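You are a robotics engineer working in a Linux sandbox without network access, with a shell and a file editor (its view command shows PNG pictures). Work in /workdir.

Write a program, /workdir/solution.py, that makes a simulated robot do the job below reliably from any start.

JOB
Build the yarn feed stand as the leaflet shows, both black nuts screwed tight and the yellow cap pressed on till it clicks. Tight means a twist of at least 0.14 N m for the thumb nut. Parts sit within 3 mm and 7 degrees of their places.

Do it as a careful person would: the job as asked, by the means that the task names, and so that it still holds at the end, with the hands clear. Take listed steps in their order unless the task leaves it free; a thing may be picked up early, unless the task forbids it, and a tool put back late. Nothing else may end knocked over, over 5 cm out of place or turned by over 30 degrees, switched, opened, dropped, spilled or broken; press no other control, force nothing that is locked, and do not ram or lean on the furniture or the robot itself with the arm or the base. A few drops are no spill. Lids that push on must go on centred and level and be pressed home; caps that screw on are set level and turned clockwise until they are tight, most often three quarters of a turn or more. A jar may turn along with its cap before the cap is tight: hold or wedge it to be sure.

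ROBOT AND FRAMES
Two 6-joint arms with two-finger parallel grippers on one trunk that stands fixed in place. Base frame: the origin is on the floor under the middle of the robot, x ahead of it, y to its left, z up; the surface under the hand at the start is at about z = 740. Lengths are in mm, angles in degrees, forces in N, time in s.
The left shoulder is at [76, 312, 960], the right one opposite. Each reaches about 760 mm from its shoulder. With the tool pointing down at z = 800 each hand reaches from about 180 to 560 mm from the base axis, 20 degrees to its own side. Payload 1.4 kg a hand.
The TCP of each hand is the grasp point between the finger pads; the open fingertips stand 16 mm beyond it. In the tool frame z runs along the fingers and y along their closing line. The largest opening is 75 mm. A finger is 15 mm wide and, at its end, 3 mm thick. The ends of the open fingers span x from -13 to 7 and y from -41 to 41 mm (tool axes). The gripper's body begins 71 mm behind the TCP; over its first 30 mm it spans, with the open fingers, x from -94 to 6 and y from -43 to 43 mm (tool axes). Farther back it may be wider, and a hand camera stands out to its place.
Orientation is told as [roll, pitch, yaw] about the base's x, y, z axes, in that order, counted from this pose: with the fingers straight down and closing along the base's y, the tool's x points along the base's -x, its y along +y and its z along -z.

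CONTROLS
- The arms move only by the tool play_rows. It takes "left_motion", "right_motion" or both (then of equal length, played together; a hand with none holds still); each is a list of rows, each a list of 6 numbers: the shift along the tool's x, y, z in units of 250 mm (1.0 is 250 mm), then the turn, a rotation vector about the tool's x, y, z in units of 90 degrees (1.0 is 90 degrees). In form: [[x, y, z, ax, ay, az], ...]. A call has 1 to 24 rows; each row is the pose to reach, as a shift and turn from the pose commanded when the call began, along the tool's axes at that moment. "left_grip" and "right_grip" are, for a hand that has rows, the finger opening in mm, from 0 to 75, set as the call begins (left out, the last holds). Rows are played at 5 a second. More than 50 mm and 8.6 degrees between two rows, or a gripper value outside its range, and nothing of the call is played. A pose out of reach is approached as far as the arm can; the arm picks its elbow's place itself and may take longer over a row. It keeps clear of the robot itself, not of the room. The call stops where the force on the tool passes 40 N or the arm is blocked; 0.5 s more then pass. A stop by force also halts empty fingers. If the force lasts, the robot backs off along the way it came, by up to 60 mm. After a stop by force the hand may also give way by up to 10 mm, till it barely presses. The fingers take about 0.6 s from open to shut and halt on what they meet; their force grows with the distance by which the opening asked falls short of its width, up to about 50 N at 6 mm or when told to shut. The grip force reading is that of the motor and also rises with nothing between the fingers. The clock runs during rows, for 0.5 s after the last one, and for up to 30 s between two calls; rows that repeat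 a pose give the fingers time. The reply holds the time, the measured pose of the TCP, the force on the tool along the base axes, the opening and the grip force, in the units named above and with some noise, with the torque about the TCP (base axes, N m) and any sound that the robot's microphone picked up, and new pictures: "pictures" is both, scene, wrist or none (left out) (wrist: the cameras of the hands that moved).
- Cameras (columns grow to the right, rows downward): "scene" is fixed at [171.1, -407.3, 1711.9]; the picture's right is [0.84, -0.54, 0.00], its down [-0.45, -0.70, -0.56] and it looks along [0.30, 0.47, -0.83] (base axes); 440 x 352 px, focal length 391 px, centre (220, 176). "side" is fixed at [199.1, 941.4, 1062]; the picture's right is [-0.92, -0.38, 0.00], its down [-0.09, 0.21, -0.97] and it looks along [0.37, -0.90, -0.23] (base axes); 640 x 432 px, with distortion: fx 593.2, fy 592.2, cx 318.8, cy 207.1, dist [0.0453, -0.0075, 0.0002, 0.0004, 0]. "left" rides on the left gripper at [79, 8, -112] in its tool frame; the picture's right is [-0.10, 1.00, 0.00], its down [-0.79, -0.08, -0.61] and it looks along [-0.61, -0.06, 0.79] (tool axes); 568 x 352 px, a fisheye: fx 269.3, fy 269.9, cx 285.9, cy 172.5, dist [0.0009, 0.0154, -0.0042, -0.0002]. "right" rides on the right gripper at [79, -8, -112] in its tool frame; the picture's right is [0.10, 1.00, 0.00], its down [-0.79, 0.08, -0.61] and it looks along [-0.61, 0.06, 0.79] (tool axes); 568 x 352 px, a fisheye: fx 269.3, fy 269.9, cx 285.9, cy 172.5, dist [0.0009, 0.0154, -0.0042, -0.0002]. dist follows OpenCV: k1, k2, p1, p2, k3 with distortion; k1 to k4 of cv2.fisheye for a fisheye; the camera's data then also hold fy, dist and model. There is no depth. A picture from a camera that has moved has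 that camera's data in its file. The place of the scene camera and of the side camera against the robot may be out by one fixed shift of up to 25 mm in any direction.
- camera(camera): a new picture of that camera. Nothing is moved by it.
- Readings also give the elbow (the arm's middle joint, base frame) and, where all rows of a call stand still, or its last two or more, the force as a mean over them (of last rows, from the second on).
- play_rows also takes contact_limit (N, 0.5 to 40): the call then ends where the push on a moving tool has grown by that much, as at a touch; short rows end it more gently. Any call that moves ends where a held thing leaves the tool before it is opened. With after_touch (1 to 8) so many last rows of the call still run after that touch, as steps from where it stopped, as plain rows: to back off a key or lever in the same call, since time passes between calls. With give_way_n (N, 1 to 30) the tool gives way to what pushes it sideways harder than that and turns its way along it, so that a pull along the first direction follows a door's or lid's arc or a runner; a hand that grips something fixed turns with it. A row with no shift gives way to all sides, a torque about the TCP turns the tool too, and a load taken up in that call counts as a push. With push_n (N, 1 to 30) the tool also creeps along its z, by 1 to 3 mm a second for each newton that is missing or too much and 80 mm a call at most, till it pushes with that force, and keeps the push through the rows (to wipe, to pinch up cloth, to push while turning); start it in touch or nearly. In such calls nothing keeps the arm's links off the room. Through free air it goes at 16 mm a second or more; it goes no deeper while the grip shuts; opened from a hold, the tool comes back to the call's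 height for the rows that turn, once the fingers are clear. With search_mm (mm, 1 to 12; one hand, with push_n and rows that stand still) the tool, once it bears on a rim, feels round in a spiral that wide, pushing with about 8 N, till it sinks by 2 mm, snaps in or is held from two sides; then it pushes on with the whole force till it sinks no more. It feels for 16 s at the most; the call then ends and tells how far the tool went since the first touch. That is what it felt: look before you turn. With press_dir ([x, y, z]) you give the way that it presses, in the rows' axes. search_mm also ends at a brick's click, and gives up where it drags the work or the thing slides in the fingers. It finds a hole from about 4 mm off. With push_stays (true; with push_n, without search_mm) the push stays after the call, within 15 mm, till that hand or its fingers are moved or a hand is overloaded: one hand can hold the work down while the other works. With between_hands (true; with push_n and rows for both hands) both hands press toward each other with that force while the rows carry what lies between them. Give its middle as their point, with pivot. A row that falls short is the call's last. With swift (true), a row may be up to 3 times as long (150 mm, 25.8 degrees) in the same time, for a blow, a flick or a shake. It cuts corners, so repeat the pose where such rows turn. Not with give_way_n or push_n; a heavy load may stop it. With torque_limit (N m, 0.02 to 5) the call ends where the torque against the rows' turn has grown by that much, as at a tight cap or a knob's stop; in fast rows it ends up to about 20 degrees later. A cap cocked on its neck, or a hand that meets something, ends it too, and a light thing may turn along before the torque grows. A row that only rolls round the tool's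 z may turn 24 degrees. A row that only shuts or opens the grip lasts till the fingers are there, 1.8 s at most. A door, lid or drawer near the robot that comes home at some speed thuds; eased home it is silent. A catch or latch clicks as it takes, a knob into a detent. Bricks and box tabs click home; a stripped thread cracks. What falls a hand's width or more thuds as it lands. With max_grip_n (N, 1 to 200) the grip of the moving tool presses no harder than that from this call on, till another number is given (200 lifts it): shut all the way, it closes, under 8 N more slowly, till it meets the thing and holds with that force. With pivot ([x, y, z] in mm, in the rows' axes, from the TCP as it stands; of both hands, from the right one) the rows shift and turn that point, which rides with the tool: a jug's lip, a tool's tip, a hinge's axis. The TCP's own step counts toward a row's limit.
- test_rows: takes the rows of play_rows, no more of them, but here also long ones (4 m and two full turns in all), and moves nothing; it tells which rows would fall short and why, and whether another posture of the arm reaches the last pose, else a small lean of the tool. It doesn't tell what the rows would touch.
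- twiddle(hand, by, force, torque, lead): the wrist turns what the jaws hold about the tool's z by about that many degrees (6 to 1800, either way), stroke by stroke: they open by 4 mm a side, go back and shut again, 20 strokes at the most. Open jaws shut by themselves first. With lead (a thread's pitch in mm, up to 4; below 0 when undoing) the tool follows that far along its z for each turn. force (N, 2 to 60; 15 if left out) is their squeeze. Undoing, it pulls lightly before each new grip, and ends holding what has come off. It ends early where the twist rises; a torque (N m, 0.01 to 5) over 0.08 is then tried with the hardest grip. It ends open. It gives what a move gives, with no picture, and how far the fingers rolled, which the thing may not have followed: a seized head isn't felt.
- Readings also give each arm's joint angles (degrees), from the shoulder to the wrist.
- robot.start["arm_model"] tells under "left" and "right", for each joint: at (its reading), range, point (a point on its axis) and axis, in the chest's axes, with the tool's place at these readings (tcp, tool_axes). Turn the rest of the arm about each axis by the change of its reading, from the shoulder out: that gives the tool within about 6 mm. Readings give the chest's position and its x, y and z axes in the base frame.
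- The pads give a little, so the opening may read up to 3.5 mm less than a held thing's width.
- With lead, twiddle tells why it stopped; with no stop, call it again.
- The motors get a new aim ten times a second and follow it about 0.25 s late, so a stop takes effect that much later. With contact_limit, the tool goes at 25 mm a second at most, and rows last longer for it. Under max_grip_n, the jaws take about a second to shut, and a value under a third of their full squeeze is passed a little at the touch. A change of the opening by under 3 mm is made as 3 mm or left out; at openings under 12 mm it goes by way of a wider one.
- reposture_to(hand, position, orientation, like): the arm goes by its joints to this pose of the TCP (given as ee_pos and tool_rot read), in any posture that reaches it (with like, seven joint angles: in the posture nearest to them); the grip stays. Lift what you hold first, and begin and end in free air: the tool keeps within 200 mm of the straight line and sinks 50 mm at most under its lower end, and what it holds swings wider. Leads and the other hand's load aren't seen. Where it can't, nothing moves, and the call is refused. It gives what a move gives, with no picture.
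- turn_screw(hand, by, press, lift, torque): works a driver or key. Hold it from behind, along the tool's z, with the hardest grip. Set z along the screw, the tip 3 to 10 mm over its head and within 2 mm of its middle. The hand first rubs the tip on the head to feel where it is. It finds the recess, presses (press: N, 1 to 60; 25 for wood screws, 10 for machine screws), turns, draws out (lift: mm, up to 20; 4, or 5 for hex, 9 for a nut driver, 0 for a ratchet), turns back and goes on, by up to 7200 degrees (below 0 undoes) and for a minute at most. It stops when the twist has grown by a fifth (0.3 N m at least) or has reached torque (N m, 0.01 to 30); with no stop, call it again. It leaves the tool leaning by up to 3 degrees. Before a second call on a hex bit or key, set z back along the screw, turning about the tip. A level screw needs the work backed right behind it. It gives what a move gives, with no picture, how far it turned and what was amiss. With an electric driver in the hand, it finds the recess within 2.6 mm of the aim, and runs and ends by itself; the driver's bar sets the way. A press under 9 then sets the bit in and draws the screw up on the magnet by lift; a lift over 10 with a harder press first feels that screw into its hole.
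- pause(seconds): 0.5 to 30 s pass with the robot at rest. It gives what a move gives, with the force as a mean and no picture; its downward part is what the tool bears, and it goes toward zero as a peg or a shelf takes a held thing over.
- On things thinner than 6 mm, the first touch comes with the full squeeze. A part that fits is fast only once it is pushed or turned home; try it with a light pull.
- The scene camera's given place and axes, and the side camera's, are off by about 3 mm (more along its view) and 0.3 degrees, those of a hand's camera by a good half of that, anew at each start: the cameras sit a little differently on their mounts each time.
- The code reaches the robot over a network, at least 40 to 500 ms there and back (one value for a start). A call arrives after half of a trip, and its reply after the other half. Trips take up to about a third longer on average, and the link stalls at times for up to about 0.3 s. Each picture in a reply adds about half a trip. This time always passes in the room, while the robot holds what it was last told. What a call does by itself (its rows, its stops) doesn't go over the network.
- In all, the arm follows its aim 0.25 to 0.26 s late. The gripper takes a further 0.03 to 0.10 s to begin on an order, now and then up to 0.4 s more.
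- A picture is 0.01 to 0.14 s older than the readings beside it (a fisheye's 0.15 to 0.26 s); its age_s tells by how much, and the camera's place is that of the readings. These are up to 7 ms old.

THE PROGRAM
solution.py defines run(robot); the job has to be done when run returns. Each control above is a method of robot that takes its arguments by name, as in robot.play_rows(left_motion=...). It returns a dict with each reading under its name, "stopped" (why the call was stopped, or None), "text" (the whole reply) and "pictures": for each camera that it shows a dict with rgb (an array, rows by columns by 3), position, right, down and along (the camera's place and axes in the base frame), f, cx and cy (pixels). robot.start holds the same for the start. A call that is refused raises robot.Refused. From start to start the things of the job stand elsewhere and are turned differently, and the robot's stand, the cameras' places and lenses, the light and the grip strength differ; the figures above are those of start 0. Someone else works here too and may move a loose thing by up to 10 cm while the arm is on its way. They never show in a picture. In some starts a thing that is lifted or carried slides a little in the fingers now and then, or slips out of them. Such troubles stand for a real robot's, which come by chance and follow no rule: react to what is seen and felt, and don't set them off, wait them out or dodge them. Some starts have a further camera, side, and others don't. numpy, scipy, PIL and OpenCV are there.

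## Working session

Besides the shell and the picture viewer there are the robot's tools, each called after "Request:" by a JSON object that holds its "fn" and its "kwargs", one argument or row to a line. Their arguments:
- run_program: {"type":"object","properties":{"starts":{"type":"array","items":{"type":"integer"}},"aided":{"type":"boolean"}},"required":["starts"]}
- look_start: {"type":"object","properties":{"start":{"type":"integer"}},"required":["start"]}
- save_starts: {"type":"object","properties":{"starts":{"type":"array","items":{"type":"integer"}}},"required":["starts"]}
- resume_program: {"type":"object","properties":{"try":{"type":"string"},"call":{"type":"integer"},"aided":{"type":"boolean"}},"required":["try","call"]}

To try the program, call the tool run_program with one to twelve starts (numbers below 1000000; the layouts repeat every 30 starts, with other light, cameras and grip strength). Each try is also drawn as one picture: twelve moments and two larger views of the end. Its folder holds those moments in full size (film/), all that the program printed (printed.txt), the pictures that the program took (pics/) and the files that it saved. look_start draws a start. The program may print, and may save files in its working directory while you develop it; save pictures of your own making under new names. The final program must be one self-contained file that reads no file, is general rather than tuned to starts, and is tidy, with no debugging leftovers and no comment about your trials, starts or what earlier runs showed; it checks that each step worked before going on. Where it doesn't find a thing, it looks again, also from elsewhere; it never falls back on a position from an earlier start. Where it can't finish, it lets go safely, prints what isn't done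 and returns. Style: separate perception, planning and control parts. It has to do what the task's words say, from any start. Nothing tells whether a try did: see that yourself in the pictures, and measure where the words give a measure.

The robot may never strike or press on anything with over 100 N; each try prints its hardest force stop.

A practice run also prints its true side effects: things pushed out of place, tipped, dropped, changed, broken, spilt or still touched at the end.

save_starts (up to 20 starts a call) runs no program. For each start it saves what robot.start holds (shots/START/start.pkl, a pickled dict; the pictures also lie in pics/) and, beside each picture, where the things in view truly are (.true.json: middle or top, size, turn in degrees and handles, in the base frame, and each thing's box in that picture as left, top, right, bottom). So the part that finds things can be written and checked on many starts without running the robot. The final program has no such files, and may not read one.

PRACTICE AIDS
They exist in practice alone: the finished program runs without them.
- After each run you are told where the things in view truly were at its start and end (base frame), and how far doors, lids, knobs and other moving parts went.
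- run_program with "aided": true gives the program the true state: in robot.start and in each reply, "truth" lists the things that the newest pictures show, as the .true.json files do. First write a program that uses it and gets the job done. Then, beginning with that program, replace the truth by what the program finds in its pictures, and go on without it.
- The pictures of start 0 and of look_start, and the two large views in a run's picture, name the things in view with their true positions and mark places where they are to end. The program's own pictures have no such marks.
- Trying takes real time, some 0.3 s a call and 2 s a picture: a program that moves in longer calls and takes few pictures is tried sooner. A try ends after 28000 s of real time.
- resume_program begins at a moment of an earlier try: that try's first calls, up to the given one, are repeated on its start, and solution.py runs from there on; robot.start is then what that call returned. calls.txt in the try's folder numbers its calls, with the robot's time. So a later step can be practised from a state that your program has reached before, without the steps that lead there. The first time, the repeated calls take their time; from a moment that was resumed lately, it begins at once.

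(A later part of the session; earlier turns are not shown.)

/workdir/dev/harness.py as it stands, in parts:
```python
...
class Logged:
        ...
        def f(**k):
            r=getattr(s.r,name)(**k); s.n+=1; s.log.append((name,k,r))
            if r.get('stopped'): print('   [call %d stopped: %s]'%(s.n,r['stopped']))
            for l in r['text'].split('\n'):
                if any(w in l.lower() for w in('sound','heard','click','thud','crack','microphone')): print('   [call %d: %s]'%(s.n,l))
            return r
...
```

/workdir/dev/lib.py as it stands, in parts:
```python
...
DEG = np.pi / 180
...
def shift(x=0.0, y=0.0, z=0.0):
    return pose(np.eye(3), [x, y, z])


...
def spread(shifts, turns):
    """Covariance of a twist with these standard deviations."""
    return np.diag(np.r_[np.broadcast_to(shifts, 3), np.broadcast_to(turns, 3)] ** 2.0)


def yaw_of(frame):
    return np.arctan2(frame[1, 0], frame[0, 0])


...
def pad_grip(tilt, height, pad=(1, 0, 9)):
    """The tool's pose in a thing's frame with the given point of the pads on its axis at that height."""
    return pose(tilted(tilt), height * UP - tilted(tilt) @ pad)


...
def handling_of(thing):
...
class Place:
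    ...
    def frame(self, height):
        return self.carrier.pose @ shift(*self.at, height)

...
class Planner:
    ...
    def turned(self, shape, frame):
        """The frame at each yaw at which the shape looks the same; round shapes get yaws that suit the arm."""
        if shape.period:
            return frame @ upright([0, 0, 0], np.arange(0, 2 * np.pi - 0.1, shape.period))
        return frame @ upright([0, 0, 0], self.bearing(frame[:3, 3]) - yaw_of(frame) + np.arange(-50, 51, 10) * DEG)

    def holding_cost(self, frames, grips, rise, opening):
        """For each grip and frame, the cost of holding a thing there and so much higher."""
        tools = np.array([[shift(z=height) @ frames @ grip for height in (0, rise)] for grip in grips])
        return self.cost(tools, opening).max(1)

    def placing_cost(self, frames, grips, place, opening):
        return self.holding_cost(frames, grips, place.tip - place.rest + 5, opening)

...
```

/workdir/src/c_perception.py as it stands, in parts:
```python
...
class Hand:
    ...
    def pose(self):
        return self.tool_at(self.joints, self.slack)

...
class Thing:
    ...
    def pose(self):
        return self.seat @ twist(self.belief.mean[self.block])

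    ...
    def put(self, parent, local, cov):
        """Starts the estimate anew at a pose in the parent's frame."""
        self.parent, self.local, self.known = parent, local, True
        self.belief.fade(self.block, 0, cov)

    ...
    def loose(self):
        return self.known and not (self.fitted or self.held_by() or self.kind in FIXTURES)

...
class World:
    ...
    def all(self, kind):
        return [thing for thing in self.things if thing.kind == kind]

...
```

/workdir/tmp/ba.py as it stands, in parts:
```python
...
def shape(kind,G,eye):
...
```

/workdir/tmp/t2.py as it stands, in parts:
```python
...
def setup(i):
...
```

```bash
        arm.rise(38 if thing is self.mast else 22)
        hand.strained()

    def put_back(self, arm, thing):
        """Stands the held thing where it was taken from."""
        frame = self.origins[thing]
        self.retire(self.rig.other(arm))
        self.hover(arm, thing, frame @ shift(z=20))
        self.bring(arm, thing, frame)
        arm.grip(arm.hand.opening + 16)
        thing.lose()
        arm.rise(30)

    # ---------------------------------------------------------------- fitting

    def holding(self, arm, thing, frame):
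        return arm.reach(frame @ invert(thing.pose) @ arm.hand.pose)

    def hover(self, arm, thing, frame):
        goal = self.holding(arm, thing, frame)
        arm.travel(goal - arm.run_in(goal))

    def bring(self, arm, thing, frame, **options):
        """A fine move that brings the held thing straight down to this pose."""
        arm.settle(self.holding(arm, thing, frame), (invert(arm.hand.pose) @ thing.pose)[:3, 3], **options)

    def present(self, arm, thing, place, facing):
        """Holds the thing just over its place, with both cameras on it."""
        self.retire(self.rig.other(arm))
        self.hover(arm, thing, place.frame(place.tip + 8) @ facing)
        self.watch(arm, place.frame(place.tip)[:3, 3])
        self.look_at_held(arm, thing)
        self.bring(arm, thing, place.frame(place.tip + 6) @ facing)
        self.rig.look(*self.arms.values())

    def engage(self, arm, thing, place, facing, depth=6.0, enough=2.5):
        """Brings the thing's foot past the mouth of its place, feeling round where it lands on the rim."""
        aside = np.zeros(2)
        for attempt in range(1, 13):
            self.bring(arm, thing, place.frame(place.mouth - depth) @ shift(*aside) @ facing, learn=False)
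            note("   land", place.offset(thing)[:2], round(place.depth(thing), 1), arm.force)
            if place.depth(thing) < enough:
                aside = np.clip(aside - 0.6 * place.offset(thing)[:2], -3, 3)
                arm.rub(thing.pose[:3, 3], 2.0, 2.5)
                note("   rub", place.offset(thing)[:2], round(place.depth(thing), 1), arm.force)
            if place.depth(thing) > enough:
                return
            if attempt % 2 == 0:
                self.bring(arm, thing, place.frame(place.tip + 6) @ facing)
                if attempt % 4 == 0:
                    self.watch(arm, place.frame(place.tip)[:3, 3])
                self.look_at_held(arm, thing)
        raise BadGrip(f"the {thing.kind} does not go on")

    def lower(self, arm, thing, place, facing):
        """Takes the thing down its axis until it rests or goes no farther."""
        stride = 12
        for _ in range(6):
            height = place.offset(thing)[2]
            goal = place.frame(place.rest + max(height - stride, -2.5)) @ facing
            arm.glide(goal @ invert(thing.pose) @ arm.hand.pose, pace=6)
            note("   lower", place.offset(thing), arm.force)
            if place.offset(thing)[2] > max(4, height - stride + 6):
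                arm.rub(thing.pose[:3, 3], 2.5, 2.0)
                note("   rub", place.offset(thing), arm.force)
            if place.offset(thing)[2] < 3 or place.offset(thing)[2] > height - 6:
                return
            stride = 28

    def let_go(self, arm, thing, place, opening, height):
        """Opens the fingers; from now on the thing is expected at this height on its place's axis."""
        yaw = yaw_of(invert(place.frame(0)) @ thing.pose)
        arm.ease()
        arm.grip(opening)
        arm.hand.strained()
        thing.put(place.carrier, upright([*place.at, height], wrap(yaw, thing.shape.period or 2 * np.pi)),
                  spread((0.7, 0.7, 1.5), (DEG, DEG, 2 * DEG * bool(thing.shape.period))))
        thing.fitted = True

    def confirm(self, arm, thing, place):
        """Makes sure by sight that the thing sits in its place."""
        for _ in range(3):
            seen = self.rig.look(*self.arms.values()).get(thing)
            note("confirm", seen, place.offset(thing), round(lean_of(thing.pose) / DEG, 1))
            if seen and np.linalg.norm(place.offset(thing)) < 3 and lean_of(thing.pose) < 7 * DEG:
                return
            target = apply(thing.pose, thing.shape.centre)
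            arm.travel(arm.plan.viewpoint(target), opening=0)
            self.watch(arm, target)
        thing.lose()
        raise Trouble(f"the {thing.kind} does not sit on the {place.name}")

    def drop_on(self, thing, place):
        """Fits a part that slides home by its own weight."""
        arm, handling = self.fetch(thing, place), handling_of(thing)
        facing = arm.plan.facing(thing, handling, place)
        self.present(arm, thing, place, facing)
        self.engage(arm, thing, place, facing)
        self.lower(arm, thing, place, facing)
        self.let_go(arm, thing, place, handling.opening, place.rest)
        arm.rise(25)
        self.confirm(arm, thing, place)

    # ---------------------------------------------------------------- the nuts

    def screw_on(self, nut, place):
        arm, handling = self.fetch(nut, place), handling_of(nut)
        grip, start, end = arm.plan.stroke(place.frame(place.mouth), [invert(nut.pose) @ arm.hand.pose], handling.opening)
        facing = upright([0, 0, 0], (start + 2 * end) / 3 if start - end < 90 * DEG else (start + end) / 2 + 20 * DEG)
        self.present(arm, nut, place, facing)
        self.engage(arm, nut, place, facing, depth=4.5, enough=1.6)
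        self.retire(self.rig.other(arm))
        height = place.mouth - place.depth(nut)
        yaw = end + wrap(yaw_of(facing) - end)
        arm.check(arm.orbit(place.frame(height - 4), invert(nut.pose) @ arm.hand.pose, yaw, end, 8 * DEG))
        self.let_go(arm, nut, place, handling.opening, place.mouth - place.depth(nut))
        self.run_down(arm, nut, place, handling)
        arm.rise(25)
        self.confirm(arm, nut, place)

    def run_down(self, arm, nut, place, handling):
        """Turns the nut stroke by stroke until it is tight."""
        grip, start, end = arm.plan.stroke(place.frame(place.rest), handling.grips, handling.opening)
        note("stroke", round(np.arccos(-grip[2, 2]) / DEG), round((start - end) / DEG))
        height, turned, unseen = place.mouth - place.depth(nut), 0.0, 2 * np.pi
        while turned < 12 * 2 * np.pi:
            self.regrip(arm, place.frame(height), grip, start, look=unseen > np.pi * 1.9)
            if unseen > np.pi * 1.9:
                nut.loosen(spread((0.2, 0.2, 1.5), (0, 0, 0)))
                if self.rig.look(arm).get(nut):
                    height, unseen = place.mouth - place.depth(nut), 0.0
                note("  nut at", round(height, 2), unseen)
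            arm.grip(0, max_grip_n=28)
            if abs(arm.hand.opening - handling.width) > 4:
                nut.lose()
                raise Trouble("the nut is no longer on the post")
            stopped = arm.orbit(place.frame(height - 1), grip, start, end, torque_limit=0.1)["stopped"]
            note("  turned", arm.torque[2], (invert(place.frame(height)) @ arm.hand.pose @ invert(grip))[:3, 3])
            resists = stopped or arm.torque[2] > 0.15
            arm.ease()
            arm.grip(handling.opening)
            turned, unseen = turned + start - end, unseen + start - end
            height = max(place.rest, height - THREAD_PITCH * (start - end) / (2 * np.pi))
            nut.put(place.carrier, shift(*place.at, height), spread((0.3, 0.3, 0.5), (DEG, DEG, 0)))
            if (resists and height < place.rest + 1.5) or height == place.rest:
                self.regrip(arm, place.frame(height), grip, (start + end) / 2 + 15 * DEG)
                if self.tighten(arm, place.frame(height), handling.opening):
                    return
        raise Trouble("the nut does not get tight")

    def regrip(self, arm, axis, grip, yaw, look=False):
        """Takes the open fingers back round the nut."""
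        now = invert(axis) @ arm.hand.pose
        start = yaw + wrap(np.arctan2(-now[0, 1], now[1, 1]) - yaw + 80 * DEG) - 80 * DEG
        goal = axis @ upright([0, 0, 0], yaw) @ grip
        if np.abs(untwist(invert(axis @ upright([0, 0, 0], start) @ grip) @ arm.hand.pose)[3:]).max() > 4 * DEG:
            arm.glide(axis @ upright([0, 0, 4], start) @ grip)
        arm.check(arm.orbit(axis @ shift(z=1), grip, start, yaw, 14 * DEG))
        for _ in range(3):
            note("  back", (invert(goal) @ arm.hand.pose)[:3, 3])
            if np.linalg.norm((invert(goal) @ arm.hand.pose)[:3, 3]) < 3.2:
                return
            arm.settle(arm.reach(goal))

    def tighten(self, arm, axis, opening):
        """Twists with the hardest grip, never aiming so far ahead that the thread could strip. Tells if it holds."""
        arm.grip(0, max_grip_n=200)
        twists = []
        while len(twists) < 10 and sum(twist > self.TIGHT for twist in twists) < 2:
            ahead = arm.plan.solve(axis @ upright([0, 0, 0], -2.4 * DEG) @ invert(axis) @ arm.hand.pose,
                                   arm.hand.joints, arm.hand.slack)[0]
            arm.check(arm.play([arm.leading(arm.hand.joints, ahead)] * 3))
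            twists.append(arm.torque[2])
        note("  tighten", np.array(twists))
        arm.ease()
        arm.grip(opening)
        return np.sort(twists)[-2] > self.TIGHT - 0.03

    # ---------------------------------------------------------------- the bar and the cap

    def pass_on(self, giver, bar, place):
        """The other hand takes the bar by its faces, the only way in which it can reach the mast's top."""
        taker = self.rig.other(giver)
        frame, grip = taker.plan.meeting(giver.plan, bar, BAR_BY_FACES, place)
        note("meeting", frame[:3, 3], round(yaw_of(frame) / DEG), untwist(grip))
        giver.travel(self.holding(giver, bar, frame))
        taker.travel(taker.reach(bar.pose @ grip @ shift(z=-45)), opening=60)
        self.look_at_held(giver, bar)
        for back in (25, 0, 0, 0):
            taker.glide(bar.pose @ grip @ shift(z=-back))
            self.rig.look(*self.arms.values())
            miss = untwist(invert(bar.pose @ grip) @ taker.hand.pose)
            note("  reach", miss[:3], miss[3:] / DEG)
            if np.linalg.norm(miss[:3]) < 3.5:
                break
        taker.grip(0, max_grip_n=BAR_BY_FACES.squeeze)
        note("  shut", taker.hand.opening)
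        if abs(taker.hand.opening - BAR_BY_FACES.width) > 4:
            taker.grip(60)
            taker.glide(taker.hand.pose @ shift(z=-45))
            raise Trouble("the second hand did not get the bar")
        giver.grip(44)
        bar.pass_to(taker.hand)
        giver.glide(giver.hand.pose @ shift(z=-40))
        taker.hand.strained()
        bar.loosen(spread((2, 2, 2), 2 * DEG))
        self.look_at_held(taker, bar)
        return taker

    def lay_on(self, bar, place):
        arm = self.fetch(bar)
        if arm.hand.opening > BAR_BY_FACES.width + 5:
            arm = self.pass_on(arm, bar, place)
        checkpoint(self, "bar passed")
        facing = arm.plan.facing(bar, BAR_BY_FACES, place)
        self.present(arm, bar, place, facing)
        self.engage(arm, bar, place, facing)
        self.lower(arm, bar, place, facing)
        self.let_go(arm, bar, place, BAR_BY_FACES.opening, place.rest)
        arm.glide(arm.hand.pose @ shift(z=-45))
        self.confirm(arm, bar, place)

    def press_on(self, cap, place):
        arm, handling = self.fetch(cap, place), handling_of(cap)
        facing = arm.plan.facing(cap, handling, place)
        self.present(arm, cap, place, facing)
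        checkpoint(self, "cap held")
        self.engage(arm, cap, place, facing, depth=5, enough=1.6)
        arm.grip(0, max_grip_n=200)
        clicks = self.rig.clicks
        for force in range(4, 33, 3):
            arm.follow([arm.bearing_down(cap.pose[:3, 3], [0, 0, -force])], pace=15)
            note("  press", force, place.offset(cap), arm.force, arm.torque)
            if self.rig.clicks > clicks:
                break
        self.let_go(arm, cap, place, handling.opening, place.rest)
        arm.rise(25)
        self.confirm(arm, cap, place)
E
cat > tmp/t2.py <<'E'
"""offline planning over all layouts from the truths"""
import sys,pickle,json,glob,time
sys.path.insert(0,'/workdir/dev')
from lib import *
np.set_printoptions(precision=2,suppress=True,linewidth=200)
def truths(i):
    out={}
    for f in glob.glob(f'/workdir/shots/{i}/pics/*.true.json'):
        for t in json.load(open(f))['things']: out[(t['name'],tuple(t['centre']))]=t
    return list(out.values())
class R: pass
def setup(i):
    r=R(); r.start=pickle.load(open(f'/workdir/shots/{i}/start.pkl','rb')); j=Job(r); w=j.world
    for t in truths(i):
        k={'feed stand base':'base','square mast':'mast','mast cap':'cap'}.get(t['name'],t['name'])
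        if k=='yarn cone': k='red cone' if t['centre'][1]<0 else 'blue cone'
        th=[x for x in w.all(k) if not x.known]
        if th: th[0].put(None,upright([*t['centre'][:2],t['foot_top_z'][0]],t['yaw']*DEG),spread(.1,0))
    m=w.one('mast')
    if m.known: w.one('block').put(None,m.pose@shift(z=-6),spread(.1,0))
    return j
def hold(arm,thing,grip):
    q=arm.plan.solve(shift(z=30)@thing.pose@grip)[0]; arm.hand.joints=q
    thing.put(arm.hand,invert(grip),spread(.1,0))
if __name__=='__main__':
  for i in map(int,sys.argv[1:]) if sys.argv[1:] else range(30):
    j=setup(i); w=j.world; out=[]; t0=time.time()
    for kind,side,place,fit in j.steps:
        c=[t for t in w.all(kind) if t.loose()]
        if not c: out.append('no '+kind); continue
        th=max(c,key=lambda t:t.pose[1,3]*j.arms[side].plan.outward); arm=j.arms[side]; h=handling_of(th)
        for a in j.arms.values(): a.hand.joints=a.plan.home()
        if kind in('thumb nut','mast','guide bar','cap','red cone'):
            g,cost=arm.plan.grasp(th,h,None if kind=='guide bar' else place)
            s='%s %.1f t%d'%(kind.split()[-1],cost,round(np.arccos(-g[2,2])/DEG))
            if kind=='thumb nut':
                hold(arm,th,g)
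                try: _,a,b=arm.plan.stroke(place.frame(place.mouth),[g],h.opening); s+=' %d'%round((a-b)/DEG)
                except Trouble: s+=' X'
                th.put(place.carrier,shift(*place.at,place.rest),spread(.1,0)); th.fitted=True
                gg,a,b=arm.plan.stroke(place.frame(place.rest),h.grips,h.opening); s+=' (t%d %d)'%(round(np.arccos(-gg[2,2])/DEG),round((a-b)/DEG))
            if kind=='guide bar':
                sk=askew(g,th.shape); tip=apply(g,FINGERTIP); s+=' sk%d at%d'%(round(sk/DEG),tip[0])
                g=shift(tip[0],0,0)@upright([0,0,0],-sk)@shift(-tip[0],0,0)@g; hold(arm,th,g); arm.hand.opening=23
                try:
                    f,gr=j.arms['right'].plan.meeting(arm.plan,th,BAR_BY_FACES,place); s+=' meet%s y%d'%(f[:3,3].astype(int),round(yaw_of(f)/DEG))
                    th.put(j.arms['right'].hand,invert(gr),spread(.1,0))
                    s+=' pl %.1f'%j.arms['right'].plan.placing_cost(j.arms['right'].plan.turned(th.shape,place.frame(place.rest)),[gr],place,40).min()
                except Trouble as e: s+=' X'
            out.append(s)
        th.put(place.carrier,shift(*place.at,place.rest),spread(.1,0)); th.fitted=True
    print(i,' | '.join(out),'%.0fs'%(time.time()-t0),flush=True)
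E
python3 dev/build.py lib && export OMP_NUM_THREADS=1 OPENBLAS_NUM_THREADS=1 && (python3 tmp/t2.py $(seq 0 14) > tmp/a.txt 2>&1 & python3 tmp/t2.py $(seq 15 29) > tmp/b.txt 2>&1; wait; cat tmp/a.txt tmp/b.txt)
```

```text
0 nut 0.1 t5 200 (t0 200) | nut 0.1 t10 200 (t5 200) | cone 0.6 t55 | mast 3.8 t75 | bar 1.7 t28 sk-12 at19 meet[300 180 950] y140 pl 1.3 | cap 0.5 t40 3s
1 nut 0.1 t5 200 (t0 200) | nut 0.1 t10 200 (t5 200) | cone 0.4 t45 | mast 3.9 t70 | bar 0.7 t20 sk0 at21 meet[360 180 950] y120 pl 1.3 | cap 0.5 t40 4s
2 nut 0.1 t5 200 (t0 200) | nut 0.2 t15 200 (t5 200) | cone 3.6 t70 | mast 1.3 t40 | bar 1.1 t12 sk0 at22 meet[360 180 950] y120 pl 1.3 | cap 0.5 t40 5s
3 nut 0.1 t10 200 (t0 200) | nut 0.2 t15 200 (t10 200) | cone 0.5 t50 | mast 2.1 t55 | bar 0.6 t4 sk0 at-12 meet[300 180 950] y140 pl 1.9 | cap 0.5 t45 4s
4 nut 0.1 t5 200 (t0 200) | nut 0.1 t10 200 (t5 200) | cone 0.4 t45 | mast 1.5 t50 | bar 0.7 t12 sk0 at-13 meet[300 180 950] y140 pl 1.7 | cap 0.5 t40 4s
5 nut 0.1 t5 200 (t0 200) | nut 0.2 t15 200 (t5 200) | cone 0.5 t50 | mast 1.4 t50 | bar 1.1 t4 sk0 at12 meet[300 180 950] y-40 pl 1.8 | cap 0.5 t40 4s
6 nut 0.1 t10 200 (t0 200) | nut 0.2 t15 180 (t10 200) | cone 0.9 t65 | mast 1.9 t60 | bar 0.5 t4 sk0 at-11 meet[300 180 950] y140 pl 1.7 | cap 0.5 t45 4s
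7 nut 0.1 t5 200 (t0 200) | nut 0.1 t10 200 (t5 200) | cone 0.4 t45 | mast 1.4 t45 | bar 1.6 t28 sk-12 at19 meet[300 180 950] y140 pl 1.4 | cap 0.5 t40 4s
8 nut 0.1 t5 200 (t0 200) | nut 0.1 t10 200 (t5 200) | cone 0.5 t45 | mast 4.6 t80 | bar 1.8 t28 sk-12 at19 meet[300 180 950] y140 pl 1.4 | cap 0.5 t40 4s
9 nut 0.1 t0 200 (t0 200) | nut 0.2 t20 160 (t10 180) | cone 0.6 t55 | mast 2.2 t65 | bar 0.4 t4 sk0 at-11 meet[300 180 950] y140 pl 1.9 | cap 0.5 t45 4s
10 nut 0.1 t10 200 (t0 200) | nut 0.2 t15 200 (t10 200) | cone 0.5 t50 | mast 2.8 t75 | bar 2.8 t28 sk24 at16 meet[420 180 900] y80 pl 1.3 | cap 0.5 t45 5s
11 nut 0.1 t5 200 (t0 200) | nut 0.1 t10 200 (t5 200) | cone 0.5 t50 | mast 3.5 t75 | bar 0.8 t20 sk0 at21 meet[360 180 950] y120 pl 1.3 | cap 0.5 t40 4s
12 nut 0.1 t10 200 (t0 200) | nut 0.2 t15 200 (t5 200) | cone 0.5 t50 | mast 3.9 t70 | bar 1.9 t28 sk-12 at-16 meet[420 180 900] y-100 pl 1.3 | cap 0.5 t40 5s
13 nut 0.1 t5 200 (t0 200) | nut 0.2 t15 200 (t5 200) | cone 0.5 t50 | mast 1.3 t50 | bar 1.6 t20 sk-12 at-14 meet[420 180 950] y-100 pl 1.5 | cap 0.5 t40 4s
14 nut 0.1 t5 200 (t0 200) | nut 0.2 t15 200 (t5 200) | cone 0.5 t50 | mast 1.7 t50 | bar 1.0 t4 sk0 at11 meet[300 180 950] y-40 pl 1.8 | cap 0.5 t40 4s
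15 nut 0.1 t15 200 (t10 200) | nut 0.2 t20 140 (t25 160) | cone 0.6 t55 | mast 1.9 t60 | bar 0.9 t4 sk0 at-11 meet[300 180 950] y140 pl 1.8 | cap 0.7 t45 3s
16 nut 0.1 t10 200 (t0 200) | nut 0.2 t15 200 (t10 200) | cone 0.5 t50 | mast 4.3 t65 | bar 1.0 t4 sk0 at11 meet[300 180 950] y-40 pl 2.0 | cap 0.5 t45 4s
17 nut 0.1 t5 200 (t0 200) | nut 0.2 t15 200 (t5 200) | cone inf t20 | mast 2.4 t50 | bar 4.3 t44 sk-24 at-18 X | cap 0.5 t40 6s
18 nut 0.1 t5 200 (t0 200) | nut 0.1 t10 200 (t5 200) | cone 0.4 t45 | mast 2.7 t60 | bar 1.4 t20 sk12 at-21 meet[360 180 950] y-60 pl 1.3 | cap 0.5 t40 4s
19 nut 0.1 t5 200 (t0 200) | nut 0.2 t15 200 (t10 200) | cone 0.5 t50 | mast 3.9 t70 | bar 1.3 t4 sk0 at11 meet[300 180 950] y-40 pl 1.7 | cap 0.5 t40 4s
20 nut 0.1 t5 200 (t0 200) | nut 0.2 t15 200 (t5 200) | cone 0.5 t50 | mast 4.4 t80 | bar 1.3 t20 sk-12 at-14 meet[420 180 950] y-100 pl 1.3 | cap 0.5 t40 4s
21 nut 0.1 t5 200 (t0 200) | nut 0.1 t10 200 (t5 200) | cone 0.4 t45 | mast 5.2 t80 | bar 1.9 t20 sk-12 at-14 meet[420 180 950] y-100 pl 1.4 | cap 0.5 t40 4s
22 nut 0.1 t5 200 (t0 200) | nut 0.2 t15 200 (t10 200) | cone 0.5 t50 | mast 1.8 t60 | bar 1.6 t28 sk12 at16 meet[420 180 900] y80 pl 1.4 | cap 0.5 t45 5s
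23 nut 0.1 t15 200 (t5 200) | nut 0.2 t20 140 (t30 160) | cone 0.6 t55 | mast 2.2 t70 | bar 0.6 t4 sk0 at-11 meet[300 180 950] y140 pl 1.7 | cap 0.7 t45 5s
24 nut 0.1 t5 200 (t0 200) | nut 0.2 t15 200 (t10 200) | cone 0.5 t50 | mast 1.7 t50 | bar 4.4 t36 sk-24 at-39 meet[300 180 950] y160 pl 2.9 | cap 0.5 t45 5s
25 nut 0.1 t5 200 (t0 200) | nut 0.2 t15 200 (t5 200) | cone 0.5 t45 | mast 2.0 t60 | bar 2.1 t36 sk-12 at18 meet[300 180 950] y140 pl 1.3 | cap 0.5 t40 4s
26 nut 0.1 t15 200 (t5 200) | nut 0.2 t20 160 (t15 160) | cone 0.6 t55 | mast 1.6 t50 | bar 0.8 t12 sk0 at22 meet[360 180 950] y120 pl 1.3 | cap 0.6 t45 5s
27 nut 0.1 t5 200 (t0 200) | nut 0.1 t15 200 (t5 200) | cone 0.5 t50 | mast 3.1 t50 | bar 2.0 t20 sk12 at14 meet[420 180 950] y80 pl 1.5 | cap 0.5 t40 5s
28 nut 0.1 t10 200 (t0 200) | nut 0.2 t15 200 (t10 200) | cone 0.5 t50 | mast 1.7 t60 | bar 1.0 t4 sk0 at-11 meet[300 180 950] y140 pl 1.6 | cap 0.5 t45 4s
29 nut 0.1 t10 200 (t0 200) | nut 0.2 t15 200 (t5 200) | cone 0.5 t50 | mast 1.6 t55 | bar 1.4 t28 sk-12 at19 meet[300 180 950] y140 pl 1.3 | cap 0.5 t40 4s
```

```bash
cd /workdir && cat > tmp/t3.py <<'E'
from t2 import *
for i,kind in((17,'red cone'),(2,'red cone'),(21,'mast'),(1,'mast'),(16,'mast'),(8,'mast')):
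    j=setup(i); w=j.world
    for k,side,place,fit in j.steps:
        c=[t for t in w.all(k) if t.loose()]
        th=max(c,key=lambda t:t.pose[1,3]*j.arms[side].plan.outward); arm=j.arms[side]; h=handling_of(th)
        if k==kind:
            print(i,kind,th.pose[:3,3],round(yaw_of(th.pose)/DEG),'base',j.base.pose[:3,3])
            for z in ((60,66,72) if kind!='mast' else (128,145)):
                gs=[pad_grip(t*DEG,z,(-3,0,0) if kind!='mast' else (-6,0,-4)) for t in range(40,91,5)]
                print(z,'take ',arm.plan.holding_cost(arm.plan.turned(th.shape,th.pose),gs,30,h.opening).min(1))
                print(z,'place',arm.plan.placing_cost(arm.plan.turned(th.shape,place.frame(place.rest)),gs,place,h.opening).min(1))
            break
        th.put(place.carrier,shift(*place.at,place.rest),spread(.1,0)); th.fitted=True
E
cd tmp && python3 t3.py; cd ..; python3 - <<'E'
import cv2,numpy as np
ims=[cv2.resize(cv2.imread(f'/workdir/shots/{i}/pics/'+[f for f in __import__('os').listdir(f'/workdir/shots/{i}/pics') if f.endswith('scene.png')][0]),None,fx=1.5,fy=1.5) for i in(17,24,10,21)]
h=min(i.shape[0] for i in ims); w=min(i.shape[1] for i in ims); ims=[cv2.resize(i,(w,h)) for i in ims]
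cv2.imwrite('/workdir/tmp/m.png',np.vstack([np.hstack(ims[:2]),np.hstack(ims[2:])]))
E
```

```text
17 red cone [ 779. -136.  740.] -91 base [511.  30. 740.]
60 take  [inf inf inf inf inf inf inf inf inf inf inf]
60 place [ inf 0.35 0.   0.   0.   0.   0.06  inf  inf  inf  inf]
66 take  [inf inf inf inf inf inf inf inf inf inf inf]
66 place [ inf 0.44 0.   0.   0.   0.   0.03 1.42  inf  inf  inf]
72 take  [inf inf inf inf inf inf inf inf inf inf inf]
72 place [ inf 0.54 0.   0.   0.   0.   0.   0.02  inf  inf  inf]
2 red cone [ 746. -201.  740.] -116 base [505.  30. 740.]
60 take  [ inf  inf  inf  inf 2.78 2.71  inf  inf  inf  inf  inf]
60 place [2.   0.11 0.   0.   0.   0.   0.04  inf  inf  inf  inf]
66 take  [ inf  inf  inf  inf 2.85 2.71 2.54  inf  inf  inf  inf]
66 place [2.55 0.15 0.   0.   0.   0.   0.   1.42  inf  inf  inf]
72 take  [ inf  inf  inf  inf 2.94 2.73 2.36  inf  inf  inf  inf]
72 place [ inf 0.2  0.   0.   0.   0.   0.   0.02  inf  inf  inf]
21 mast [739. -73. 746.] -107 base [494.  28. 740.]
128 take  [ inf  inf  inf  inf  inf  inf  inf  inf 2.24 1.82 1.74]
128 place [0.66 0.76 0.88 1.   1.13 1.26 1.37 1.48 1.57 1.63 1.67]
145 take  [ inf  inf  inf  inf  inf  inf  inf  inf 2.39 1.81 1.67]
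145 place [0.76 0.76 0.88 1.   1.13 1.26 1.37 1.48 1.57 1.63 1.67]
1 mast [ 712. -121.  746.] -114 base [491.  25. 740.]
128 take  [ inf  inf  inf  inf  inf 2.39 1.61 1.52 1.6  1.65 1.68]
128 place [0.59 0.69 0.8  0.91 1.03 1.14 1.25 1.35 1.43 1.48 1.52]
145 take  [ inf  inf  inf  inf  inf 2.91 1.72 1.53 1.6  1.65 1.68]
145 place [0.6  0.69 0.8  0.91 1.03 1.14 1.25 1.35 1.43 1.48 1.52]
16 mast [ 674. -140.  746.] -115 base [516.  29. 740.]
128 take  [ inf  inf  inf  inf 3.15 2.28 2.23 2.38 2.51 2.6  2.65]
128 place [1.16 0.72 0.82 0.94 1.06 1.17 1.28 1.38 1.46 1.51 1.55]
145 take  [ inf  inf  inf 1.9  4.06 2.45 2.24 2.38 2.51 2.6  2.65]
145 place [1.75 0.8  0.82 0.94 1.06 1.17 1.28 1.38 1.46 1.51 1.55]
8 mast [ 734. -106.  746.] -125 base [496.  31. 740.]
128 take  [ inf  inf  inf  inf  inf  inf  inf 2.59 1.91 1.74 1.72]
128 place [0.58 0.66 0.77 0.87 0.99 1.09 1.2  1.29 1.36 1.42 1.45]
145 take  [ inf  inf  inf  inf  inf  inf  inf 2.89 1.98 1.74 1.69]
145 place [0.69 0.66 0.77 0.87 0.99 1.09 1.2  1.29 1.36 1.42 1.45]
```

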